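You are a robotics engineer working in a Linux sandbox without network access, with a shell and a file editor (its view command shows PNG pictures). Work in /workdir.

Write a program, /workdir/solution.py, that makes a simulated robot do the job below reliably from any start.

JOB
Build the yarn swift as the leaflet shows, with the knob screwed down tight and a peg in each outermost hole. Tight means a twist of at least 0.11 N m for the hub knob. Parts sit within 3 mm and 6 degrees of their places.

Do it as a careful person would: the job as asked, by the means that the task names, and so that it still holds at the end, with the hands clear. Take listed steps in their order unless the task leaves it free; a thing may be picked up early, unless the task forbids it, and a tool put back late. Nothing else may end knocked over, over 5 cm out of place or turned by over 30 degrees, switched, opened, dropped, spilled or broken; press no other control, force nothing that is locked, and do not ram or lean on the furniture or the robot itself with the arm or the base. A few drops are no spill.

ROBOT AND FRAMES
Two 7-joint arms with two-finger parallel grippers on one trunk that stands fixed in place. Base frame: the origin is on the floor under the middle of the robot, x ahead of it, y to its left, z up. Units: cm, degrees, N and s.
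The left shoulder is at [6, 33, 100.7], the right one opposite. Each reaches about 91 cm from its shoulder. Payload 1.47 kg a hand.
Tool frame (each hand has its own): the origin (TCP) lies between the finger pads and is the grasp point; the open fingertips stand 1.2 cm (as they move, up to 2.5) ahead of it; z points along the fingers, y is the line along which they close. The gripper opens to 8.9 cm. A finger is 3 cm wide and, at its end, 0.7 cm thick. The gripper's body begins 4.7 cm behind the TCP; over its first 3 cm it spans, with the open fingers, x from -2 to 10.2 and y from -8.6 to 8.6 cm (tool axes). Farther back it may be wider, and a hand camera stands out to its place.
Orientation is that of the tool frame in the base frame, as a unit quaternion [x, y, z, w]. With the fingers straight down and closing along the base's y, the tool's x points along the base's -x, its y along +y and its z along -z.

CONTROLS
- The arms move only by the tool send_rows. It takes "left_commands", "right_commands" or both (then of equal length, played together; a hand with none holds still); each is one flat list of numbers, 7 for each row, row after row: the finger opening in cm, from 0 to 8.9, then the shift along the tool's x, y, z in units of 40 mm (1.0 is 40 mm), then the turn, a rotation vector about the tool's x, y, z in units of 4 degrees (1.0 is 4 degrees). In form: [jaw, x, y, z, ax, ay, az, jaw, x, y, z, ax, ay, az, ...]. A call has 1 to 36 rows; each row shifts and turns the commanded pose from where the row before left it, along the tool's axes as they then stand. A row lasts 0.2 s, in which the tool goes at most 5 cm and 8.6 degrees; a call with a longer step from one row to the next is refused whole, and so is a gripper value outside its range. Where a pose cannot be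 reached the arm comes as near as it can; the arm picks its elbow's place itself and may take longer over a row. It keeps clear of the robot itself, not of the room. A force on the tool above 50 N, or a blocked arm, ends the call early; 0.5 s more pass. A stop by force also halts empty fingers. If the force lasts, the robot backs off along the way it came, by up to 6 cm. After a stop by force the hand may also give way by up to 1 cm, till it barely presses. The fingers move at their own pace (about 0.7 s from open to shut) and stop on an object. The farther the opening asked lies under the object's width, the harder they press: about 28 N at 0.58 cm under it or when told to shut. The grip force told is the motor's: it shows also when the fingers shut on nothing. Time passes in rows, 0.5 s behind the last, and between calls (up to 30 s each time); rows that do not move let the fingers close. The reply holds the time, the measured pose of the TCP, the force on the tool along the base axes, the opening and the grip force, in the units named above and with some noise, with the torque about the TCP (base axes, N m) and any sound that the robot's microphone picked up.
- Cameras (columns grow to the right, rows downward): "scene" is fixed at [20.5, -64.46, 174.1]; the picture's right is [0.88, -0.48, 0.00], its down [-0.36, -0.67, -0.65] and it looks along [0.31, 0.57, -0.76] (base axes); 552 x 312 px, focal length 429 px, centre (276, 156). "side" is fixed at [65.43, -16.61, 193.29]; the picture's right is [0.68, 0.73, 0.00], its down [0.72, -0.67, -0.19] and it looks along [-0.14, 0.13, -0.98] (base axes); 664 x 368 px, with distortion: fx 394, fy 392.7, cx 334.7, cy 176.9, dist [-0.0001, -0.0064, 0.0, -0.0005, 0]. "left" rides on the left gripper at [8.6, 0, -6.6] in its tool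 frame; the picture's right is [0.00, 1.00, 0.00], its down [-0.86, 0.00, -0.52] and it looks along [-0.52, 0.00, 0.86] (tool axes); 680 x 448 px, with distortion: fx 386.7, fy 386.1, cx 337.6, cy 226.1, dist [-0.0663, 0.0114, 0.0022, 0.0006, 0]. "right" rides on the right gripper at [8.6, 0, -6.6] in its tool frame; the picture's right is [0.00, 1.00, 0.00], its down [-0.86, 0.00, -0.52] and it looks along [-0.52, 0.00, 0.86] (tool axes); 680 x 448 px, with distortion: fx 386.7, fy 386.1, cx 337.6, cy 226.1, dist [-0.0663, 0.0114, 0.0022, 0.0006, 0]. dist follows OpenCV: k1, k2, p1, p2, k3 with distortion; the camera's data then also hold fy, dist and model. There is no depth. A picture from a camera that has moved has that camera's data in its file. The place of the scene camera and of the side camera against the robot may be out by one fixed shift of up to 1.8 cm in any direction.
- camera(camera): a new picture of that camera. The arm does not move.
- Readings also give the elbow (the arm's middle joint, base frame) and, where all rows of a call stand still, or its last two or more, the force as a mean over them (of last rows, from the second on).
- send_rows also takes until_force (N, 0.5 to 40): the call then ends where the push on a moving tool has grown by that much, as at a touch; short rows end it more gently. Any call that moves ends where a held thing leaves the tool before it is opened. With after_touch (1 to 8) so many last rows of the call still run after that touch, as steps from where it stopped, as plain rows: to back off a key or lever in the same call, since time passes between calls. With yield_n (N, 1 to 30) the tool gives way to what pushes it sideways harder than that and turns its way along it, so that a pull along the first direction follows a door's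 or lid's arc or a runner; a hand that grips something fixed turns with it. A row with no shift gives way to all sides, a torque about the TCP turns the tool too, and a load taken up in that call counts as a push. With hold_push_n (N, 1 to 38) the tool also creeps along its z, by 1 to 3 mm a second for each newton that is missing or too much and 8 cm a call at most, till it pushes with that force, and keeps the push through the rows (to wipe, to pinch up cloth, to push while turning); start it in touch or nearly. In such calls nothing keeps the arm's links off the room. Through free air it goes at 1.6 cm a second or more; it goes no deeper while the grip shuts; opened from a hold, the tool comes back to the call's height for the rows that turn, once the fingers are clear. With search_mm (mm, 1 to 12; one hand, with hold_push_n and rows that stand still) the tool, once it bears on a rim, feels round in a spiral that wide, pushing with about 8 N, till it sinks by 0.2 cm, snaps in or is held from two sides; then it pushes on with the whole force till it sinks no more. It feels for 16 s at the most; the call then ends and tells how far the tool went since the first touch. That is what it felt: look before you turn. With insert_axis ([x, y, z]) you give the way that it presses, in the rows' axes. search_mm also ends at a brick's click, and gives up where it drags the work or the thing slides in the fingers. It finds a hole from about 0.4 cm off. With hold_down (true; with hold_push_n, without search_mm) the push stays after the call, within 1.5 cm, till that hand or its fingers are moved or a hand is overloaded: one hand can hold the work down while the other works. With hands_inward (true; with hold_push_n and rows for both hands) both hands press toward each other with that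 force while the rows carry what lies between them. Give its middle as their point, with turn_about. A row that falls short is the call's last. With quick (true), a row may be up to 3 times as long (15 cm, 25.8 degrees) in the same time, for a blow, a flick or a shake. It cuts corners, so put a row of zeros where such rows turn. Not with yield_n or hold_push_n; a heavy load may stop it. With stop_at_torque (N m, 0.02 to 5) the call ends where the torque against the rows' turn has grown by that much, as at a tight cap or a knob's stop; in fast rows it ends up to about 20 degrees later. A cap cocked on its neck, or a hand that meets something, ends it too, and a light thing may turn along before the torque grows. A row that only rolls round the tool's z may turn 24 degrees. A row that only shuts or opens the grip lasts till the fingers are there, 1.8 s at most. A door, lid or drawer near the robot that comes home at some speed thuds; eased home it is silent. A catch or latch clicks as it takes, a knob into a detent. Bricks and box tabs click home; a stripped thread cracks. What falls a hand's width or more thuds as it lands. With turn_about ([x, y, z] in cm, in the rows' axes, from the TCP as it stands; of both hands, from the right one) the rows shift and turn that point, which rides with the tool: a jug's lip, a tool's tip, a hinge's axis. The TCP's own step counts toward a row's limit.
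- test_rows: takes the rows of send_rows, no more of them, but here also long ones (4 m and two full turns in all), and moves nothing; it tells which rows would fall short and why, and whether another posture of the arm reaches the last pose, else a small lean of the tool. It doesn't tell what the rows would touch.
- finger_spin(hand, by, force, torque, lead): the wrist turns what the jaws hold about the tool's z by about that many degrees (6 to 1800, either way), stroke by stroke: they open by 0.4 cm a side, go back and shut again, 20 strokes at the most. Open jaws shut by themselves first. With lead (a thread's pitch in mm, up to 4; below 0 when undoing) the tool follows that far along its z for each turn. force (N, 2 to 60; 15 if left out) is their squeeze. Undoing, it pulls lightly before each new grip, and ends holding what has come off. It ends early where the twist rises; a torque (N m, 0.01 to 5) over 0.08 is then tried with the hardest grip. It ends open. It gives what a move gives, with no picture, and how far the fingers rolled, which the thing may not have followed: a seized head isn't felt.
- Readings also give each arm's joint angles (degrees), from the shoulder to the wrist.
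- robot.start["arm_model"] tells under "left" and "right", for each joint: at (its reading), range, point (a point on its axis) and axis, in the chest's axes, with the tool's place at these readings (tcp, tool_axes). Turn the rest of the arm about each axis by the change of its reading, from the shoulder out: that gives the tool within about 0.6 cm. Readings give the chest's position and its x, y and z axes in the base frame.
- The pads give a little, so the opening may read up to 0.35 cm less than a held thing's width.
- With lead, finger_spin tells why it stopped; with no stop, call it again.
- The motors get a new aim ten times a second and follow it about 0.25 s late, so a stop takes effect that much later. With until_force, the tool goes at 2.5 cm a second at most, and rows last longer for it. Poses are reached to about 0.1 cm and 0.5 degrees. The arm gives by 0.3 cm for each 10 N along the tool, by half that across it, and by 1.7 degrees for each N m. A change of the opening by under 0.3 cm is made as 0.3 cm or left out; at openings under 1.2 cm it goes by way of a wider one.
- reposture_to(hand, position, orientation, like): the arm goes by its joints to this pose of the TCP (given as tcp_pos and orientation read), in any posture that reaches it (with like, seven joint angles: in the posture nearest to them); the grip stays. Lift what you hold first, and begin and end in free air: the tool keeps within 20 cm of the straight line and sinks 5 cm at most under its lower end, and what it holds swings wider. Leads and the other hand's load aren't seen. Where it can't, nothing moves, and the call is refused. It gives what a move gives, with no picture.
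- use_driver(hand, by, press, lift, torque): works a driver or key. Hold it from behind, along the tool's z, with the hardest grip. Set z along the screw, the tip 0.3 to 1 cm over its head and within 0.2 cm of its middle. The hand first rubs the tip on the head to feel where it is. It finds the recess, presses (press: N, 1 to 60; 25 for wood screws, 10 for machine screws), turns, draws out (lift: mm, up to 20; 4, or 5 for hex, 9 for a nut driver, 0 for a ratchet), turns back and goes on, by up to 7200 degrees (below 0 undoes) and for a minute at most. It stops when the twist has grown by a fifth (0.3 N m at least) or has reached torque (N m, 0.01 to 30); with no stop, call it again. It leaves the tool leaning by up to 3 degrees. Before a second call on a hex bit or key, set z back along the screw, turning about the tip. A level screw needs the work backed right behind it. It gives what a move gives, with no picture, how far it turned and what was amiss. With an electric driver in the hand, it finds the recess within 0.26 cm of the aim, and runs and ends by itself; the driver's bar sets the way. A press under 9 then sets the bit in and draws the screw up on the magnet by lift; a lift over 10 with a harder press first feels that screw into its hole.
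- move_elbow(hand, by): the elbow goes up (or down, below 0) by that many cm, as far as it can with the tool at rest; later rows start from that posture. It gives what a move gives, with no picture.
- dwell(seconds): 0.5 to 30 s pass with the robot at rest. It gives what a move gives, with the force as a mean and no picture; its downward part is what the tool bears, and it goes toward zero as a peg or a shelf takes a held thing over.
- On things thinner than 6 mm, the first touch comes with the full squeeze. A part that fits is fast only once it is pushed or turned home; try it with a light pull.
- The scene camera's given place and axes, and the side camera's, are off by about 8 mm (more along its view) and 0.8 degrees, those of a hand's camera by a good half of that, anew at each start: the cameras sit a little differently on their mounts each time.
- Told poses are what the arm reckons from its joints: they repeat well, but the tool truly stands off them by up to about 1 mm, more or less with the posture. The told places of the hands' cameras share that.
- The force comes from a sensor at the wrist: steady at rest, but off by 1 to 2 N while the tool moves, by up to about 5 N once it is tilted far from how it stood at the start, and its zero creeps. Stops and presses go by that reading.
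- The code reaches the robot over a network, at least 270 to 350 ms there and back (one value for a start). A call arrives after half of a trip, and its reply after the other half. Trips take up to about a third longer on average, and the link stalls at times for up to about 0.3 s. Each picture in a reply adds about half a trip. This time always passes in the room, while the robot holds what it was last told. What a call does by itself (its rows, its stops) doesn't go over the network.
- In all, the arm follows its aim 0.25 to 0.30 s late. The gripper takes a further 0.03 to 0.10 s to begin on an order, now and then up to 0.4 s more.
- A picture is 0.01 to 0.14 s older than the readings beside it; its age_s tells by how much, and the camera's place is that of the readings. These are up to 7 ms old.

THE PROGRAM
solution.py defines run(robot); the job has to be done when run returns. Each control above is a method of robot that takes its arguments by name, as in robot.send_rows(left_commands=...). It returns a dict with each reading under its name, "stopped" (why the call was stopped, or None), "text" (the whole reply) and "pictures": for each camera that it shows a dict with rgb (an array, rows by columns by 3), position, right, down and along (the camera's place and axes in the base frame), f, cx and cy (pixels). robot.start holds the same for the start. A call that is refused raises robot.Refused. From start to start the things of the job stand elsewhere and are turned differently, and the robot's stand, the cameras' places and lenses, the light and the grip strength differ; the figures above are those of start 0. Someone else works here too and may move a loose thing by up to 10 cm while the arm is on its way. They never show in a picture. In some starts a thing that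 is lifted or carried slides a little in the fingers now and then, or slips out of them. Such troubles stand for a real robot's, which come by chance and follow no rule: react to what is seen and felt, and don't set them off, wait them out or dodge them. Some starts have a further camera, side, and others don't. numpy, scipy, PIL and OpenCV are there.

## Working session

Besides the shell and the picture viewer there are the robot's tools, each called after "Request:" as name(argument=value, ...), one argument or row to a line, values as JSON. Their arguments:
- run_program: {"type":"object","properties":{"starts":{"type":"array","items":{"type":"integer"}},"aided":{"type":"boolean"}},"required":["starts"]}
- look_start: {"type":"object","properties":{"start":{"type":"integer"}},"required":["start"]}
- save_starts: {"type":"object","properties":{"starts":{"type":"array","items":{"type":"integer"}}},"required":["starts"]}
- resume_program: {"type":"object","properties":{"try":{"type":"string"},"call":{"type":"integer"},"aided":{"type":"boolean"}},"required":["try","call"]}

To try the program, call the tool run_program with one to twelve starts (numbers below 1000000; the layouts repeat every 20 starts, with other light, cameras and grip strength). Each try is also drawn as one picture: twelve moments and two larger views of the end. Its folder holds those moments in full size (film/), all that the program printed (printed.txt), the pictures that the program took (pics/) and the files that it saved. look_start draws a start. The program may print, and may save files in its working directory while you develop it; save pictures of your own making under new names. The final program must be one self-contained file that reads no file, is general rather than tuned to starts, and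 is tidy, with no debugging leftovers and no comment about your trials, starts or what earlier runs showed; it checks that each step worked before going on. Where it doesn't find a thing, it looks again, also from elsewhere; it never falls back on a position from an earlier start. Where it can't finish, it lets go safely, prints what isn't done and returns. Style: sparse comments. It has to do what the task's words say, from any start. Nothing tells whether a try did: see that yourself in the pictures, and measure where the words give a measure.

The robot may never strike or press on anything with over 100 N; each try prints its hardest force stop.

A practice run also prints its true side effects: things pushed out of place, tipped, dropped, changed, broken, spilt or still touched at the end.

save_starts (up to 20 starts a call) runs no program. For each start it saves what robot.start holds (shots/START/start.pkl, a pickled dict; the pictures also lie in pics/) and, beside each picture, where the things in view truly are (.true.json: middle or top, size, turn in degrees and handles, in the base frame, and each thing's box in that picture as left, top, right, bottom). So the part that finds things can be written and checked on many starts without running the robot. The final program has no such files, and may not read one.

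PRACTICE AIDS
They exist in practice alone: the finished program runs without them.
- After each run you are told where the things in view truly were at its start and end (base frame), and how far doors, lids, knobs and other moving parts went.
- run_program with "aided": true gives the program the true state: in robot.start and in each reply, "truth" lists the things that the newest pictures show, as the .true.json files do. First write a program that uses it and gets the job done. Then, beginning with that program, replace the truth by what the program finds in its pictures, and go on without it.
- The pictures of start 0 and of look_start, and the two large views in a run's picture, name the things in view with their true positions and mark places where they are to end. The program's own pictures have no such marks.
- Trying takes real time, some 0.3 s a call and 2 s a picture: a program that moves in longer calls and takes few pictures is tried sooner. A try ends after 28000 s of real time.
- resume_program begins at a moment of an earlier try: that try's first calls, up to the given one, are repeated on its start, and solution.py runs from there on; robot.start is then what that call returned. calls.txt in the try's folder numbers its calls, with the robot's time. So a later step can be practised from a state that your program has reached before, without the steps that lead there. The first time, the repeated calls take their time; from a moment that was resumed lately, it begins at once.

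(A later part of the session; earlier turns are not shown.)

```bash
cd /workdir; ls; wc -l dev/see.py dev/act.py dev/shim.py; cat dev/see.py
```

```text
dev
old
pics
runs
shots
solution.py
start0
v
  357 dev/see.py
  839 dev/act.py
  131 dev/shim.py
 1327 total
"""Builds the yarn swift: spacer, washer, crossed arms and knob on the post, then the four pegs.

Poses are 4 x 4 matrices in the base frame (cm, degrees). A part's own frame has its origin
in the middle of its underside and z up. A heading is the direction of a frame's x axis.
"""
from collections import namedtuple
from functools import partial
from itertools import product

import cv2
import numpy as np
from scipy import ndimage
from scipy.spatial.transform import Rotation

inv, norm = np.linalg.inv, np.linalg.norm


class Trouble(Exception):
    """A step did not work and has to be tried again."""


# Geometry

def pose(at=(0, 0, 0), turn=(0, 0, 0)):
    T = np.eye(4)
    T[:3, :3] = turn if np.ndim(turn) == 2 else Rotation.from_rotvec(turn, degrees=True).as_matrix()
    T[:3, 3] = at
    return T


def upright(x, y, z, heading=0):
    return pose((x, y, z), (0, 0, heading))


def raised(T, by):
    return pose((0, 0, by)) @ T


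def apply(T, points):
    return np.asarray(points, float) @ T[:3, :3].T + T[:3, 3]


def rotvec(T):
    return Rotation.from_matrix(T[:3, :3]).as_rotvec(degrees=True)


def bearing(v):
    return np.degrees(np.arctan2(v[1], v[0]))


def heading_of(T):
    return bearing(T[:, 0])


def tilt_of(T):
    return np.degrees(np.arccos(np.clip(T[2, 2], -1, 1)))


def stands(T):
    return tilt_of(T) < 35


def apart(a, b):
    return norm(a[:2, 3] - b[:2, 3])


def wrap(angle):
    return (angle + 180) % 360 - 180


def ring(angles):
    a = np.radians(angles)
    return np.stack([np.cos(a), np.sin(a), 0 * a], -1)


def solve(residual, sigma, weight=1.0, scales=(1e6,) * 3, start=0):
    """Robust Gauss-Newton fit of corrections that are expected to lie within sigma of zero."""
    prior = np.array(sigma, float) ** -2
    x = np.zeros(len(prior)) + start
    for scale in scales:
        e = residual(x)
        J = np.stack([residual(x + 1e-3 * k) - e for k in np.eye(len(x))]) * 1e3
        w = weight / (1 + (e / scale) ** 2) ** 2
        x -= np.linalg.solve(J * w @ J.T + np.diag(prior), J * w @ e + prior * x)
    return x, residual(x)


# The parts

class Part:
    """A turned shape given by (height, radius) pairs, or a bar of half length `half`.

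    holes are (x, height, radius); grip is the fingertips' height over the underside.
    """

    def __init__(self, name, colour, profile, width, grip, half=0, holes=()):
        self.name, self.colour, self.width, self.grip, self.half, self.holes = name, colour, width, grip, half, holes
        h, r = np.array(profile, float).T
        self.height, self.radius = h[-1], r.max()
        self.h = np.union1d(h, np.arange(h[0], h[-1], 0.12))
        self.r = np.interp(self.h, h, r)
        self.middle = np.array([0, 0, self.h.mean()])
        if half:
            self.cloud = np.array([(x, y, h[-1]) for x in np.linspace(-half, half, 35) for y in (-r[0], 0, r[0])])
        else:
            self.cloud = np.vstack([b * ring(np.arange(0, 360, 15)) + (0, 0, a) for a, b in profile])

    def gap(self, camera, rays, shaded=False):
        """Angle by which each ray passes outside the shape; camera is given in the part's frame.

        Where the sides may be lost in shade, the rim of the top counts as an outline too.
        """
        eye, d = camera[:3, 3], rays @ camera[:3, :3].T
        t = (self.h - eye[2]) / (d[:, 2:] + 1e-9)
        x, y = eye[0] + t * d[:, :1], eye[1] + t * d[:, 1:2]
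        off = np.maximum(abs(x) - self.half, abs(y) - self.r) if self.half else np.hypot(x, y) - self.r
        angles = np.where(t > 0, off / abs(t), 1)
        whole, top = angles.min(axis=1), angles[:, -1]
        return np.where(shaded & (abs(top) < abs(whole)), top, whole)


BAR = [(0, 1.4), (1.8, 1.4)]
PEG_HOLES = [(x, 1.8, 0.5) for x in (-15.5, -12, -8.5, 8.5, 12, 15.5)]
FOOT = Part('foot', 'brown', [(0.4, 6.43), (1.6, 6.43), (1.9, 6.25), (2.6, 2.2)], 0.8, 3.4)
SPACER = Part('spacer', 'brown', [(0, 2.17), (2.2, 2.17)], 4.35, 0.5, holes=[(0, 2.2, 0.43)])
WASHER = Part('washer', 'white', [(0, 2.1), (0.4, 2.1)], 4.2, -0.3)
LOWER = Part('arm with the notch up', 'pale', BAR, 2.8, 0.35, 17, [(0, 0.9, 0.43)] + PEG_HOLES)
UPPER = Part('arm with the notch down', 'pale', BAR, 2.8, 0.35, 17, [(0, 1.8, 0.43)] + PEG_HOLES)
SPOKE = Part('arm on the hub', 'pale', BAR, 2.8, 0.35, 17, PEG_HOLES)
KNOB = Part('knob', 'teal', [(0.05, 1.47), (1.95, 1.47), (2.18, 1.28), (2.5, 0.6)], 3.0, 0.65)
PEG = Part('peg', 'pink', [(1.55, 0.96), (3.65, 1), (4.6, 0.76), (8.1, 0.76), (8.77, 1.07), (9.32, 0.88), (9.5, 0.77)],
           2.1, 7.4)


# Seeing

CAMERA = pose((8.6, 0, -6.6), np.array([[0, -0.85568, -0.5175], [1, 0, 0], [0, -0.5175, 0.85568]]))
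CELL = 0.2
GRID = np.stack(np.meshgrid(np.arange(10, 90, CELL), np.arange(-65, 80, CELL), indexing='ij'), -1)
Fit = namedtuple('Fit', 'pose score support holes')


def camera_of(picture):
    axes = np.array([picture[k] for k in ('right', 'down', 'along')]).T
    return pose(picture['position'], Rotation.from_matrix(axes).as_matrix())


def sample(image, pixels):
    at = np.moveaxis(pixels[..., ::-1], -1, 0)
    if image.ndim == 3:
        return np.stack([sample(image[..., k], pixels) for k in range(3)], -1)
    return ndimage.map_coordinates(image.astype(np.float32, copy=False), at, order=1, mode='nearest')


class View:
    """A hand camera's picture, with its colours taken relative to the green mat's."""

    def __init__(self, picture, lens_place, mount):
        self.told = camera_of(picture)
        self.tool, self.camera = self.told @ inv(lens_place), self.told @ mount
        self.f = picture['f']
        self.lens = np.array([[self.f, 0, picture['cx']], [0, picture.get('fy', self.f), picture['cy']], [0, 0, 1]])
        self.dist = np.array(picture.get('dist', [0] * 5), float)
        rgb = picture['rgb'].astype(np.float32) + 1
        self.size = np.array(rgb.shape[1::-1])
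        smooth = cv2.GaussianBlur(rgb, (0, 0), 1)
        r, g, b = cv2.split(smooth)
        green = (g > 1.3 * r) & (g > 0.85 * b) & (g > 40)
        mat = np.median(rgb[green], axis=0) if green.sum() > 2000 else np.float32([64, 106, 89])
        self.image = rgb / mat
        r, light, b = cv2.split(np.log(smooth / mat))
        red, blue = r - light, b - light
        self.masks = {
            'mat': (abs(red) < 0.25) & (abs(blue) < 0.1),
            'brown': (red > 0.42) & (blue < 0.06) & (light < 0.25),
            'wood': (red > 0.5) & (blue < -0.03),
            'pale': (red > 0.45) & (blue < 0.05) & (light > 0.1),
            'white': (red > 0.15) & (red - blue < 0.66) & (light > 0.3),
            'pink': (red > 0.75) & (blue > 0.27),
            'teal': (red < 0.15) & (blue - 0.25 * red > 0.09)}

    def project(self, points):
        """Pixels of base-frame points; those far outside the picture come out at -1."""
        local = apply(inv(self.camera), points)
        seen = norm(local[..., :2], axis=-1) < 1.6 * local[..., 2]
        x, y = np.moveaxis(local[..., :2] / np.where(seen, local[..., 2], 1e9)[..., None], -1, 0)
        k1, k2, p1, p2, k3 = self.dist
        rr = x * x + y * y
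        k = 1 + rr * (k1 + rr * (k2 + rr * k3))
        bent = np.stack([x * k + 2 * p1 * x * y + p2 * (rr + 2 * x * x), y * k + 2 * p2 * x * y + p1 * (rr + 2 * y * y)], -1)
        return np.where(seen[..., None], bent * self.lens.diagonal()[:2] + self.lens[:2, 2], -1)

    def inside(self, pixels, margin=0):
        return ((pixels >= margin) & (pixels <= self.size - 1 - margin)).all(axis=-1)

    def rays(self, pixels):
        if not len(pixels):
            return np.zeros((0, 3))
        flat = cv2.undistortPoints(np.array(pixels, float).reshape(-1, 1, 2), self.lens, self.dist)[:, 0]
        return np.c_[flat, np.ones(len(flat))]

    def on_plane(self, pixels, z):
        d = self.rays(pixels) @ self.camera[:3, :3].T
        return self.camera[:3, 3] + d * ((z - self.camera[2, 3]) / np.minimum(d[:, 2:], -1e-3))

    def shows(self, colour, points):
        pixels = self.project(points)
        return sample(self.masks[colour], pixels) * self.inside(pixels)

    def misses(self, part, T, rays):
        return part.gap(inv(T) @ self.camera, rays, part.colour in ('pale', 'white')) * self.f

    def ignore(self, part, T):
        """Takes a known thing out of its colour's mask."""
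        mask = self.masks[part.colour]
        pixels = np.argwhere(mask)
        mask[tuple(pixels[part.gap(inv(T) @ self.camera, self.rays(pixels[:, ::-1])) < 0.02].T)] = False

    def outline(self, part, T, gate):
        """Rays through the colour edges, found to a fraction of a pixel, that lie near the part's outline."""
        mask = ~self.masks['mat'] if part.colour == 'brown' else self.masks[part.colour]
        mask = ndimage.binary_opening(mask, np.ones((2, 2)))
        p = np.argwhere(mask & ~ndimage.binary_erosion(mask))[:, ::-1].astype(float)
        p = p[self.inside(p, 5)]
        p = p[abs(self.misses(part, T, self.rays(p))) < gate]
        soft = cv2.GaussianBlur(mask.astype(np.float32), (0, 0), 2)
        out = -np.stack([sample(g, p) for g in np.gradient(soft)[::-1]], -1)
        out /= norm(out, axis=1, keepdims=True) + 1e-9
        for _ in range(3):
            line = sample(self.image, p[:, None] + out[:, None] * np.linspace(-4, 4, 17)[:, None])
            outer = line[:, -3:].mean(axis=1)
            step = line[:, :3].mean(axis=1) - outer
            share = np.einsum('ijk,ik->ij', line[:, 3:-3] - outer[:, None], step) / ((step ** 2).sum(1)[:, None] + 1e-6)
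            shift = (share.clip(-0.2, 1.2).mean(axis=1) - 0.5) * 5.5
            p = p + out * shift[:, None]
        good = (sample(mask, p - 3 * out) > 0.5) & (sample(mask, p + 3 * out) < 0.5)
        return self.rays(p[good & (abs(shift) < 0.3) & (norm(step, axis=1) > 0.15)])

    def hole(self, T, hole, search):
        """Pixel of the middle of a hole whose rim shows within `search` cm of its expected place, or None."""
        x, h, radius = hole
        middle = np.array([x, 0, h], float)
        at = apply(T, middle)
        if not self.inside(self.project(apply(T, middle + radius * ring(np.arange(0, 360, 90)))), 3).all():
            return None
        rim, fine = ring(np.arange(0, 360, 15)), 1.6 * norm(at - self.camera[:3, 3]) / self.f
        grid = np.stack(np.meshgrid(*[np.linspace(-1, 1, 11)] * 2, [0]), -1).reshape(-1, 1, 3)
        for span in (search, search / 4, search / 20):
            d = max(fine, span / 5)
            inner, outer = (sample(self.image[..., 0], self.project(apply(T, middle + span * grid + r * rim)))
                            for r in (radius - d, radius + d))
            drop = (outer - inner) / np.median(outer, axis=1, keepdims=True)
            best = np.tanh(2 * np.maximum(drop, -0.5 * drop)).mean(axis=1).argmax()
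            middle = middle + span * grid[best, 0]
        return self.project(apply(T, middle)) if np.percentile(drop[best], 30) > 0.12 else None

    def fit(self, part, T, sigma, gate=0.8):
        """Refines a part's pose; sigma is its doubt along and about its own axes."""
        guess, x = T, np.zeros(6)
        scale = self.f / max(4, norm(apply(T, (0, 0, part.height / 2)) - self.camera[:3, 3]))
        for gate, rough in ((gate, True), (0.2, False)):
            rays = self.outline(part, T, gate * scale + 2)
            count, rays = len(rays), rays[::len(rays) // 250 + 1]
            found = [(hole, self.hole(T, hole, max(gate, 0.3))) for hole in part.holes]
            found = [(hole, pixel) for hole, pixel in found if pixel is not None]
            spots = np.array([(hole[0], 0, hole[1]) for hole, _ in found]).reshape(-1, 3)
            pixels = np.array([pixel for _, pixel in found]).reshape(-1, 2)

            def residual(x):
                T = guess @ pose(x[:3], x[3:])
                return np.r_[self.misses(part, T, rays), (self.project(apply(T, spots)) - pixels).ravel()]

            trust = 0.3 if rough and len(found) > 1 else 40
            weight = np.r_[np.full(len(rays), min(0.3, trust / (len(rays) + 1))), np.full(pixels.size, 5.0)]
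            x, e = solve(residual, sigma, weight, np.geomspace(gate * scale + 2, 1.2, 7), x)
            T = guess @ pose(x[:3], x[3:])
        close = 1 / (1 + (e / 1.5) ** 2) ** 2
        score = close[:len(rays)].sum() * count / max(1, len(rays))
        holes = [hole for (hole, _), miss in zip(found, norm(e[len(rays):].reshape(-1, 2), axis=1)) if miss < 2]
        local = apply(inv(self.camera) @ T, part.cloud)
        hull = cv2.convexHull(np.float32(local[:, :2] / np.maximum(local[:, 2:], 1) * self.f))
        return Fit(T, score + 30 * len(holes), score / (0.9 * cv2.arcLength(hull, True) + 1), holes)

    def fit_loose(self, part, T, gate, lean=0.1):
        if part.half:
            return self.fit(part, T, (1, 1, 1.5, 0.1, 3, 3), gate)
        return self.fit(part, T, (1, 1, 0.6, lean, lean, 0.1) if stands(T) else (0.6, 1.5, 1.5, 15, 4, 0.1), gate)

    def fit_any_way(self, part, xy, floor):
        """The best fit of a turned part that stands or lies with its middle near xy."""
        standing = self.fit_loose(part, upright(*xy, floor), 1.2)
        on_side = pose(turn=(0, -90, 0)) @ pose(-part.middle)
        lying = [self.fit_loose(part, upright(*xy, floor + part.radius, a) @ on_side, 1.2) for a in range(0, 360, 30)]
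        best = max(lying, key=lambda fit: fit.score)
        return best if best.score > 1.15 * standing.score else standing

    def fills(self, part, T):
        return self.shows(part.colour, apply(T, part.cloud * (0.7, 0.7, 1))).mean() > 0.7

    def plan(self, colour, z):
        """Where the colour shows on the level z, over the cells of GRID."""
        return self.shows(colour, np.dstack([GRID, np.full(GRID.shape[:2], z)])).astype(np.float32)

    def spots(self, colour, z, inner, outer, weights, least):
        """Places on the level z where a disc of one radius stands out from the ring round it."""
        n = int(outer / CELL) + 1
        r = CELL * np.hypot(*np.mgrid[-n:n + 1, -n:n + 1])
        zones = r <= inner, (r > inner + 0.25) & (r <= outer)
        match = cv2.filter2D(self.plan(colour, z), -1, sum(w * zone / zone.sum() for w, zone in zip(weights, zones)))
        match = cv2.GaussianBlur(match, (0, 0), 0.7)
        peaks = (match > least) & (match == ndimage.maximum_filter(match, n + 2))
        return GRID[peaks][np.argsort(-match[peaks])]

    def find(self, part, floor, allowed):
        """Fits of the upright parts of this kind that stand on the level floor, or a little over it."""
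        if part.half:
            return self.find_arms(part, floor, allowed)
        top = part.h[part.r > 0.99 * part.radius].max()
        seeds = self.spots(part.colour, floor + top, part.radius - 0.1, part.radius + 0.9, (1, -0.7), 0.45)
        fits = [self.fit_loose(part, upright(x, y, floor), 0.8) for x, y in seeds[allowed(seeds)][:10]]
        return [fit for fit in fits
                if (fit.support > 0.5 or fit.score > 100) and abs(fit.pose[2, 3] - floor) < 2.5 and self.fills(part, fit.pose)]

    def find_fallen(self, part, floor, allowed):
        size = max(part.radius, np.ptp(part.h) / 2)
        seeds = self.spots(part.colour, floor + part.radius, size, size + 1, (1, -0.3), 0.12)
        fits = [self.fit_any_way(part, xy, floor) for xy in seeds[allowed(seeds)][:3]]
        return [fit for fit in fits if fit.support > 0.45 and self.fills(part, fit.pose)]

    def find_arms(self, part, floor, allowed):
        pits = self.spots('pale', floor + part.height, 0.35, 1.25, (-1, 1), 0.65)
        pits, fits = pits[allowed(pits)], []
        for i, j in np.argwhere(abs(norm(pits[:, None] - pits, axis=2) - 7) < 0.5):
            T = upright(*(pits[i] + (pits[j] - pits[i]) * 15.5 / norm(pits[j] - pits[i])), floor, bearing(pits[j] - pits[i]))
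            expected = apply(T, [(x, 0, 0) for x, _, _ in part.holes])[:, :2]
            if (norm(expected[:, None] - pits, axis=2).min(axis=1) < 1.2).sum() >= 4:
                fit = self.fit_loose(part, T, 1.1)
                if len(fit.holes) >= 4 and self.is_kind(part, fit.pose):
                    fits.append(fit)
        return fits

    def is_kind(self, arm, T):
        """The two arms differ in the height of their middle hole's rim."""
        pixel = self.hole(T, (0, 1.35, 0.43), 0.8)
        if pixel is None:
            return False
        low, high = norm(self.project(apply(T, [(0, 0, 0.9), (0, 0, 1.8)])) - pixel, axis=1)
        return (high - low if arm is LOWER else low - high) > 1.2

    def spoke(self, hub, z, near, span):
        """Heading of an arm that lies on the hub with its top at the level z."""
        headings = near + np.arange(-span, span, 0.5)
        along = ring(headings[:, None] + np.array([0, 180]))[:, :, None]
        across = np.cross((0, 0, 1), along)
        line = np.r_[hub[:2, 3], z] + along * np.arange(5, 16.6, 0.5)[:, None]
        match = sum(w * self.shows('pale', line + across * y) for y, w in ((-1.9, -0.6), (-0.9, 1), (0.9, 1), (1.9, -0.6)))
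        return headings[ndimage.gaussian_filter1d(match.sum(axis=(1, 2)), 3).argmax()]
```

```bash
cd /workdir; sed -n 1,520p dev/act.py
```

```text
# Moving

DOWN = pose(turn=(180, 0, 0))


def fingertips(opening):
    """How far the fingertips stand ahead of the tool's origin."""
    return np.sqrt(5.5 ** 2 - (opening / 2 - 0.9) ** 2) - 3.0


def over(x, y, z, heading, pitch=0):
    """Tool pointing down with its camera toward the heading; pitch swings the fingers that way."""
    return upright(x, y, z, heading) @ DOWN @ pose(turn=(0, pitch, 0))


def room_for_hand(T, width, opening, points):
    """Least distance of the fingers and the gripper's body, coming down to the pose T, from these tops."""
    x, y, z = apply(inv(T), points).T
    y, tip = abs(y), fingertips(width)

    def distance(x_mid, x_half, y_low, y_high, z_low):
        d = np.stack([abs(x - x_mid) - x_half, np.maximum(y_low - y, y - y_high), (z - z_low) * 2])
        return (norm(np.maximum(d, 0), axis=0) + np.minimum(d.max(axis=0), 0)).min()

    return min(distance(0, 1.6, width / 2, opening / 2 + 1.6, tip), distance(0, 2, width / 2, opening / 2 + 4.2, -1.8),
               distance(4.1, 6.1, -9, 8.6, -4.7))


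class Hand:
    def __init__(self, robot, side):
        self.robot, self.side, self.sign = robot, side, 1 if side == 'left' else -1
        self.shoulder = np.add(robot.start['chest position'], robot.start['arm_model'][side]['point'][0])
        self.state = robot.start
        self.jaw = 8.9
        told = inv(self.reading()) @ camera_of(robot.start['pictures'][side])
        self.lens_place = CAMERA @ pose((0, 0, (told[2, 3] - CAMERA[2, 3]) / CAMERA[2, 2]))
        self.mount = np.eye(4)
        self.sag, self.lean = np.zeros(3), np.eye(3)
        self.part = self.held = self.source = None
        self.parked = False

    def read(self, name):
        return self.state[f'{self.side}_{name}']

    def reading(self):
        return pose(self.read('tcp_pos'), Rotation.from_quat(self.read('orientation')).as_matrix())

    def pose(self):
        T = self.reading()
        return pose(T[:3, 3] + self.sag, self.lean @ T[:3, :3])

    def look(self):
        """Takes a picture. Its camera data tell the tool's pose better than the plain readings do."""
        view = View(self.robot.camera(camera=self.side)['pictures'][self.side], self.lens_place, self.mount)
        T = self.reading()
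        self.sag, self.lean = view.tool[:3, 3] - T[:3, 3], view.tool[:3, :3] @ T[:3, :3].T
        return view

    def roll(self, T):
        """About the angle of the last wrist joint at this pose."""
        return wrap(bearing(T[:, 1]) + 90 - bearing(T[:3, 3] - self.shoulder))

    def spare(self, T):
        """Reach to spare at this pose, outward and inward; below zero it is out of reach."""
        out = T[:3, 3] - self.shoulder
        flange = out - 24.7 * T[:3, 2]
        across = flange - (flange @ T[:3, 2]) * T[:3, 2]
        return min(63 - norm(flange - 7.6 * across / norm(across)), norm(out[:2]) - 24)

    def rows(self, start, end, roll, pace):
        turn = start[:3, :3].T @ end[:3, :3]
        axis = np.cross((0, 0, 1), turn[:, 2])
        swing = axis / (norm(axis) + 1e-9) * tilt_of(turn)
        twist = heading_of(pose(turn=-swing)[:3, :3] @ turn)
        sweep = wrap(bearing(end[:3, 3] - self.shoulder) - bearing(start[:3, 3] - self.shoulder))
        twist += 360 * round((roll - self.roll(end) - sweep - twist) / 360)
        shift = end[:3, 3] - start[:3, 3]
        n = int(max(norm(shift) / pace, np.hypot(norm(swing), twist) / 8)) + 1
        way = [pose(start[:3, 3] + s * shift) @ pose(turn=start[:3, :3]) @ pose(turn=s * swing) @ pose(turn=(0, 0, s * twist))
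               for s in np.linspace(0, 1, n + 1)]
        steps = [inv(a) @ b for a, b in zip(way, way[1:])]
        return [[self.jaw, *step[:3, 3] / 4, *rotvec(step) / 4] for step in steps]

    def send(self, rows, **stops):
        """Plays the rows; tells whether they were cut short."""
        self.parked = False
        for i in range(0, len(rows), 36):
            flat = [float(v) for row in rows[i:i + 36] for v in row]
            self.state = self.robot.send_rows(**{self.side + '_commands': flat}, **stops)
            if self.state['stopped']:
                return True
        return False

    def as_read(self, T):
        return pose(T[:3, 3] - self.sag, self.lean.T @ T[:3, :3])

    def move(self, *targets, pace=4.0, rest=1, **stops):
        way = [self.reading()] + [self.as_read(T) for T in targets]
        roll, rows = self.sign * self.read('joint angles')[6], []
        for start, end in zip(way, way[1:]):
            rows += self.rows(start, end, roll, pace) + [[self.jaw] + [0] * 6] * rest
            roll = self.roll(end)
        stopped = self.send(rows, **stops)
        self.check_load()
        miss = inv(way[-1]) @ self.reading()
        if stopped or norm(miss[:3, 3]) > 1 or norm(rotvec(miss)) > 4:
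            raise Trouble(f"the {self.side} hand fell short of its pose ({self.state['stopped'] or 'out of reach'})")

    def rise(self, by, pace=2.0):
        start = self.reading()
        self.send(self.rows(start, raised(start, by), self.roll(start), pace) + [[self.jaw] + [0] * 6])
        self.check_load()

    def press(self, depth, force, pace):
        """Goes straight down till it is pushed back; returns the part of the way that is left."""
        start = self.reading()
        self.send(self.rows(start, raised(start, -depth), self.roll(start), pace), until_force=force)
        self.check_load()
        return depth - (start[2, 3] - self.reading()[2, 3])

    def feel_way_down(self, force):
        """Circles on the rim that the held part bears on till it sinks; returns how far it went down."""
        start = self.reading()[2, 3]
        self.send([[self.jaw] + [0] * 6] * 6, hold_push_n=force, search_mm=2)
        self.check_load()
        return start - self.reading()[2, 3]

    def fingers(self, opening):
        self.jaw = opening
        self.send([[opening] + [0] * 6])
        return self.read('opening')

    def let_go(self, opening):
        self.part = self.held = None
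        self.fingers(opening)

    def check_load(self):
        if self.part and self.read('opening') < self.part.width / 2:
            name, self.part, self.held = self.part.name, None, None
            raise Trouble(f'the {name} slipped out of the fingers')

    def unwind(self, T):
        """Goes to the pose T by the joints, in the posture nearest to the plain one with the elbow up."""
        self.parked = False
        like = [-self.sign * bearing(T[:3, 3] - self.shoulder), 0, 0, 100, 0, 80, self.sign * self.roll(T)]
        self.state = self.robot.reposture_to(hand=self.side, position=T[:3, 3].tolist(), like=[float(a) for a in like],
                                             orientation=Rotation.from_matrix(T[:3, :3]).as_quat().tolist())


# The job

BOARD_HALF = np.array([19, 44])
POST_TOP = 8.3
SEATS = {SPACER: 2.6, WASHER: 4.8, LOWER: 5.2, UPPER: 5.2, KNOB: 7.15}
RESTS = {WASHER: (0, 0.8), PEG: (0.1,)}
ARM_GRIP_OFFSET = 3.6
PEG_RADIUS = 15.5
PIN_LENGTH = 1.5
TWISTS = (0.16, 0.16, 0.16, 0.16, 0.14, 0.125)
HEADINGS = np.arange(0, 360, 5.0)
HIGH = 32
TRIES = 7
Grip = namedtuple('Grip', 'merit tool pose')


class Job:
    def __init__(self, robot):
        self.robot = robot
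        self.hands = [Hand(robot, 'left'), Hand(robot, 'right')]
        self.board = upright(48, 7, 75)
        self.mat_seen = np.zeros(GRID.shape[:2], bool)
        self.loose = {part: [] for part in (FOOT, SPACER, WASHER, LOWER, UPPER, KNOB, PEG)}
        self.built = set()
        self.hub = self.rack = None
        self.cross = 0
        self.pegged = set()
        self.tight = False
        self.troubles = 0

    @property
    def floor(self):
        return self.board[2, 3]

    def other(self, hand):
        return self.hands[1 - self.hands.index(hand)]

    def holds(self, part):
        return any(hand.part is part for hand in self.hands)

    # What stands where

    def on_board(self, points):
        """How far inside the board's edge the points lie."""
        return (BOARD_HALF - abs(np.asarray(points)[..., :2] - self.board[:2, 3])).min(axis=-1)

    def within_bounds(self, points):
        return (self.on_board(points) > -12) & (points[:, 0] < self.board[0, 3] + BOARD_HALF[0] + 4)

    def seat(self, part, heading=0):
        return upright(*self.hub[:2, 3], self.hub[2, 3] + SEATS[part], heading)

    def peg_seat(self, heading):
        return self.seat(UPPER, heading) @ pose((PEG_RADIUS, 0, UPPER.height - PIN_LENGTH))

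    def free_spokes(self):
        return [k for k in range(0, 4, 1 if UPPER in self.built else 2) if k not in self.pegged]

    def assembly(self, turn=0):
        cross = self.cross + turn
        things = [(part, self.seat(part, cross + 90 * (part is UPPER))) for part in self.built]
        things += [(PEG, self.peg_seat(cross + 90 * k)) for k in self.pegged]
        return things + ([(FOOT, self.hub)] if self.hub is not None else [])

    def obstacles(self, but=None, turn=0):
        things = [(part, T) for part, poses in self.loose.items() for T in poses if T is not but] + self.assembly(turn)
        points = [apply(T, part.cloud) for part, T in things]
        points += [apply(T, [(0, 0, POST_TOP)]) for part, T in things if part is FOOT]
        leaflet = [(BOARD_HALF[0] + 1.5 + 0.45 * h, y, h - 1) for h in (2, 6, 9, 14, 20, 26) for y in range(-44, 45, 2)]
        return np.vstack(points + [apply(self.board, leaflet)])

    def clutter(self, view, part, T):
        """Low wooden things, such as racks, that the picture shows on the board round a part."""
        pixels = np.argwhere(ndimage.binary_erosion(view.masks['wood'], iterations=2))[::5, ::-1]
        pixels = pixels[part.gap(inv(T) @ view.camera, view.rays(pixels)) * view.f > 4]
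        points = view.on_plane(pixels, self.floor + 0.8)
        return points[(self.on_board(points) > 1) & (norm(points - T[:3, 3], axis=1) < 9)] + (0, 0, 0.8)

    def note_board(self, views):
        for view in views:
            self.mat_seen |= view.plan('mat', self.floor) > 0.5
        cover = ndimage.uniform_filter(self.mat_seen.astype(float), (2 * BOARD_HALF / CELL).astype(int), mode='constant')
        self.board[:2, 3] = GRID[cover > 0.995 * cover.max()].mean(axis=0)

    def find(self, part, count, views):
        """Poses of up to so many loose parts of a kind; those that stand come first."""
        poses = []
        for finder in (View.find, View.find_fallen) if part in (SPACER, KNOB, PEG) else (View.find,):
            fits = [fit for view in views for fit in finder(view, part, self.floor, self.within_bounds)]
            for fit in sorted(fits, key=lambda fit: -fit.support):
                if len(poses) < count and all(apart(fit.pose, T) > 2.5 for T in poses):
                    poses.append(fit.pose)
            if len(poses) == count:
                break
            for view, T in product(views, poses):
                view.ignore(part, T)
        return sorted(poses, key=lambda T: (not stands(T), apart(T, self.board)))

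    def survey(self):
        """Looks the board over from above, and from other places while parts are missing."""
        self.loose.update({part: [] for part in self.built})
        wanted = {part: 4 - len(self.pegged) if part is PEG else 1 for part in self.loose
                  if part not in self.built and (part is not FOOT or self.hub is None)}
        for dx, dy in np.roll([(0, 0), (5, 9), (-6, -9), (6, -5)], -self.troubles, axis=0):
            views = []
            for hand, offsets in zip(self.hands, ((28, 4), (-8, -28))):
                for y in offsets:
                    self.go(hand, self.in_reach(hand, over(*apply(self.board, (dx - 1, dy + y, 36)), 0, 26)))
                    views.append(hand.look())
            self.note_board(views)
            for view, (part, T) in product(views, self.assembly()):
                view.ignore(part, T)
            self.loose.update({part: self.find(part, count, views) for part, count in wanted.items()})
            wanted = {part: count for part, count in wanted.items() if len(self.loose[part]) < count}
            if not wanted:
                return

    def where(self, part):
        if not self.loose[part]:
            raise Trouble(f'the {part.name} has not been found')
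        return self.loose[part][0]

    # Getting about

    def in_reach(self, hand, T):
        toward = np.r_[hand.shoulder[:2] - T[:2, 3], 0]
        while hand.spare(T) < 1 and norm(hand.shoulder[:2] - T[:2, 3]) > 30:
            T = pose(toward / norm(toward)) @ T
        return T

    def rest_pose(self, hand):
        return over(38, 66 * hand.sign, self.floor + HIGH, 20 * hand.sign)

    def park(self, hand):
        if not hand.parked:
            self.travel(hand, self.rest_pose(hand))
            hand.parked = True

    def travel(self, hand, target):
        """Up, across and down, with the fingers and what they hold clear of all that lies on the way."""
        if hand.pose()[:3, 2] @ target[:3, 2] < 0.6:
            hand.rise(max(0.5, self.floor + HIGH - hand.pose()[2, 3]), pace=3)
            hand.unwind(raised(target, max(0, self.floor + HIGH - target[2, 3])))
        start, points = hand.pose(), self.obstacles()
        line = np.linspace(start[:2, 3], target[:2, 3], 30)
        off = norm(points[:, None, :2] - line, axis=2).min(axis=1)
        hanging = [(14, -4.7), (hand.jaw / 2 + 5, 2.5)]
        if hand.part:
            body = apply(hand.held, np.vstack([hand.part.cloud, (0, 0, 0)]))
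            hanging.append((norm(body[:, :2], axis=1).max() + 2.5, body[:, 2].max()))
        level = max(points[off < radius, 2].max(initial=self.floor + 1.6) + down + 1.3 for radius, down in hanging)
        up, above = (raised(T, max(0, level - T[2, 3])) for T in (start, target))
        way = [T for T, end in ((up, start), (above, target)) if T[2, 3] > end[2, 3]]
        hand.move(*way, target, pace=3.0 if hand.part else 4.5)

    def go(self, hand, target):
        if not self.other(hand).part:
            self.park(self.other(hand))
        self.travel(hand, target)

    def withdraw(self):
        """Sets down what is held and brings both hands up and aside."""
        for hand in sorted(self.hands, key=lambda hand: bool(hand.part)):
            if hand.parked:
                continue
            if hand.part:
                self.put_back(hand)
            else:
                hand.fingers(min(hand.read('opening') + 1.2, 8.9))
            hand.rise(max(6, self.floor + HIGH + 3 - hand.pose()[2, 3]), pace=4)
            hand.unwind(self.rest_pose(hand))
            hand.parked = True

    def hand_at_work(self):
        return next((hand for hand in self.hands if not hand.parked), self.hands[self.troubles % 2])

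    def facing(self, hand, T, headings=HEADINGS):
        """Of these headings the one nearest to the hand's present one that leaves the wrist room to turn."""
        now = hand.roll(hand.pose())
        rolls = np.array([hand.roll(over(*T[:3, 3], a)) for a in headings])
        return headings[np.argmin(abs(rolls - now) + 3 * np.maximum(abs(rolls) - 90, 0))]

    # Picking up

    @staticmethod
    def opening_for(part):
        return max(part.width + 1.8, 3.5)

    def grips(self, part, T):
        """The ways of taking a part from above, as poses of the tool and of the part."""
        reach = fingertips(part.width)
        if not stands(T):
            x, y, z = apply(T, (0, 0, min(part.height / 2, 2.6)))
            return [(over(x, y, max(z - 0.8, self.floor + 0.15) + reach, bearing(T[:, 2]) + 180 * (part is PEG)), T)]
        grip = pose((-ARM_GRIP_OFFSET * bool(part.half), 0, max(part.grip, self.floor + 0.12 - T[2, 3]) + reach)) @ DOWN
        poses = [T @ upright(0, 0, 0, a) for a in ((0, 180) if part.half else HEADINGS)]
        return [(turned @ grip, turned) for turned in poses]

    def best_grip(self, hand, part, clutter=(), turn=0):
        """The grip on the next part of a kind that leaves the hand most room and strains the arm least."""
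        T = self.where(part)
        points = np.vstack([self.obstacles(T, turn), *clutter])
        points = points[norm(points[:, :2] - T[:2, 3], axis=1) < 22]
        now = hand.roll(hand.pose())

        def merit(tool):
            room = room_for_hand(tool, part.width, self.opening_for(part), points) if len(points) else 9
            roll, spare = hand.roll(tool), min(hand.spare(tool), hand.spare(raised(tool, 9)))
            strain = 0.008 * max(abs(roll) - 110, 0) + 0.2 * max(abs(roll) - 155, 0) + 0.001 * abs(roll - now)
            return min(room, 1.5) - strain + min(spare, 0) + 0.03 * (min(spare, 14) - 7)

        return max((Grip(merit(tool), tool, turned) for tool, turned in self.grips(part, T)), key=lambda grip: grip.merit)

    def make_room(self, part):
        """Chooses the hand for the next part, and turns the cross if it is in the way or a peg's hole is out of reach."""
        def option(hand, turn):
            merit = self.best_grip(hand, part, turn=turn).merit
            if part is PEG:
                placer = hand if stands(self.where(PEG)) else self.other(hand)
                merit = min(merit, max(self.hole_margin(placer, self.cross + turn + 90 * k) for k in self.free_spokes()))
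            return merit - (0.8 + 0.002 * abs(turn)) * bool(turn), turn, hand

        options = [option(hand, 0) for hand in self.hands]
        if LOWER in self.built and max(merit for merit, _, _ in options) < 0.5:
            options += [option(hand, turn) for hand, turn in product(self.hands, range(-180, 181, 15))]
        _, turn, hand = max(options, key=lambda option: option[0])
        if turn:
            self.swing(turn)
            self.overview()
        return hand

    def refit(self, view, part, gate):
        """Updates the pose of the next loose part of a kind from a near view."""
        fit = view.fit_loose(part, self.where(part), gate, 4 if self.holds(part) else 0.1)
        if part in (SPACER, KNOB) and fit.support < 0.7:
            fit = view.fit_any_way(part, apply(fit.pose, part.middle)[:2], self.floor)
        if not (len(fit.holes) >= 3 and view.is_kind(part, fit.pose) if part.half else fit.support > 0.4):
            raise Trouble(f'the {part.name} is not where it was')
        T = fit.pose
        rest = min(self.floor + np.array(RESTS.get(part, [0])), key=lambda z: abs(T[2, 3] + 0.1 - z))
        if self.hub is not None and stands(T) and abs(T[2, 3] - rest) < 0.7:
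            T = view.fit(part, upright(*T[:2, 3], rest, heading_of(T)), (1, 1, 0.02, 0.1, 0.1, 3), 0.6).pose
        self.loose[part][0] = T
        return T

    def hover(self, hand, part):
        """Brings the open hand over a loose part and returns the grip to take."""
        hand.jaw = self.opening_for(part)
        grip = self.best_grip(hand, part)
        for look in range(5):
            far = part.half or part is FOOT or (look == 0 and part is not PEG)
            self.go(hand, raised(grip.tool, 9 if far else 5))
            view = hand.look()
            T = self.refit(view, part, 0.8 if look else 1.8)
            grip = self.best_grip(hand, part, () if part in (FOOT, PEG) else self.clutter(view, part, T))
            if look and apart(grip.tool, view.tool) < 0.3 and abs(wrap(heading_of(grip.tool) - heading_of(view.tool))) < 12:
                break
        return grip

    def grasp(self, hand, part):
        _, tool, T = self.hover(hand, part)
        if part is FOOT:
            T = self.touch_foot(hand, heading_of(tool))
            hand.rise(part.grip - part.height + fingertips(part.width) - fingertips(hand.jaw))
        else:
            hand.move(raised(tool, 3.5))
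            if hand.press(hand.pose()[2, 3] - tool[2, 3], 5, 0.3) > 0.3:
                raise Trouble(f'the fingers met something on the way to the {part.name}')
        if not part.width - 0.55 < hand.fingers(0) < part.width + 0.3:
            hand.let_go(self.opening_for(part))
            raise Trouble(f'the fingers did not close on the {part.name}')
        del self.loose[part][0]
        x, _, z = apply(inv(hand.pose()), T[:3, 3])
        hand.part, hand.held, hand.source = part, pose((x, 0, z), tool[:3, :3].T @ T[:3, :3]), T

    def pick(self, part):
        """Lifts a part, sets it upright if it has fallen, and returns the hand that holds it."""
        for _ in range(4):
            hand = self.make_room(part)
            self.grasp(hand, part)
            if stands(hand.source):
                if part is PEG:
                    self.rack = hand.source
            elif part is PEG:
                hand = self.hand_over(hand)
            hand.rise(3, pace=1.0)
            if part is FOOT or stands(hand.source) and self.in_hand(hand, hand.look()):
                return hand
            self.tumble(hand)
        raise Trouble(f'the {part.name} could not be stood up')

    def in_hand(self, hand, view):
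        """Measures how the held part sits between the fingers; tells whether it is the right way up."""
        part = hand.part
        expected = view.tool @ hand.held
        if part is SPACER and apart(expected, hand.source) > 2:
            # Its outline is lost against the foot, but its hole tells whether it has moved.
            pixel = view.hole(expected, part.holes[0], 0.4)
            if pixel is None or norm(pixel - view.project(apply(expected, (0, 0, part.height)))) > 2:
                raise Trouble('the spacer slid in the fingers')
            return True
        swing = 3 if part is PEG else 0.2
        firm = view.fit(part, expected, (0.3, 0.3, 0.04, swing, 0.3, 0.3), 0.5)
        free = view.fit(part, expected, (1, 0.3, 1, swing, 0.5 if part is KNOB else 8, 0.3), 1.0)
        fit = free if free.score > 1.15 * firm.score + 10 or len(free.holes) > len(firm.holes) else firm
        if fit.score < 60 or part.holes and not fit.holes:
            raise Trouble(f'the {part.name} is not seen in the fingers')
        hand.held = inv(view.tool) @ fit.pose
        return True

    def put_back(self, hand):
        """Sets the held part down where it was taken from."""
        part, place = hand.part, hand.source
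        self.travel(hand, raised(place, 2.5) @ inv(hand.held))
        if hand.press(2.7, 3, 0.15) > 1 and part is PEG and stands(place):
            hand.feel_way_down(4)
        hand.let_go(self.opening_for(part))
        self.loose[part].insert(0, place)
        hand.rise(6)

    def hand_over(self, giver):
        """Turns a peg that was picked up lying upright in the air, and has the other hand take it by its head."""
        taker, shown = self.other(giver), upright(38, 0, self.floor + HIGH - 3, 100 * giver.sign)
        self.travel(giver, shown @ inv(giver.held))
        self.loose[PEG].insert(0, giver.pose() @ giver.held)
        self.grasp(taker, PEG)
        giver.let_go(4.5)
        giver.move(giver.pose() @ pose((0, 0, -12)))
        self.park(giver)
        if self.rack is not None:
            taker.source = upright(*self.rack[:3, 3], self.facing(taker, self.rack))
        return taker

    def tumble(self, hand):
        """Lets a short part down on a clear spot with the hand leaning, so that it falls toward its underside."""
        part, points = hand.part, self.obstacles()
        cells = GRID[::15, ::15].reshape(-1, 2)
        cells = cells[self.on_board(cells) > 6]

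        def merit(xy):
            out = xy - hand.shoulder[:2]
            behind = xy - out / norm(out) * np.arange(0, 25, 3)[:, None]
            return min(norm(behind[:, None] - points[:, :2], axis=2).min(), 14) - 0.3 * max(abs(norm(out) - 55) - 6, 0)

        xy = max(cells, key=merit)
        self.travel(hand, over(*xy, self.floor + 6, bearing(xy - hand.shoulder[:2]), 60))
        hand.press(5, 2.5, 0.15)
        middle = apply(hand.pose() @ hand.held, part.middle)
        hand.let_go(self.opening_for(part))
        self.loose[part].insert(0, upright(*middle[:2], self.floor))
        hand.rise(6)

    # The foot

    def site_margin(self, xy):
        """By how much a place for the foot leaves room for both hands and for the arms to swing."""
        margins = [self.on_board(xy) - 9]
        for hand in self.hands:
            d = norm(xy - hand.shoulder[:2], axis=1)
            margins += [(59 - d) / 2, d - 32]
        for part, room in ((PEG, 18.5), (SPACER, 9), (KNOB, 9.5), (WASHER, 10), (LOWER, 9), (UPPER, 12)):
            for T in self.loose[part]:
                margins.append(norm(xy[:, None] - apply(T, part.cloud)[:, :2], axis=2).min(axis=1) - room)
        return np.min(margins, axis=0)

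    def best_site(self):
        here = self.where(FOOT)[:2, 3]
        cells = GRID[::5, ::5].reshape(-1, 2)
        sites = np.vstack([here, cells[self.on_board(cells) > 7]])
```

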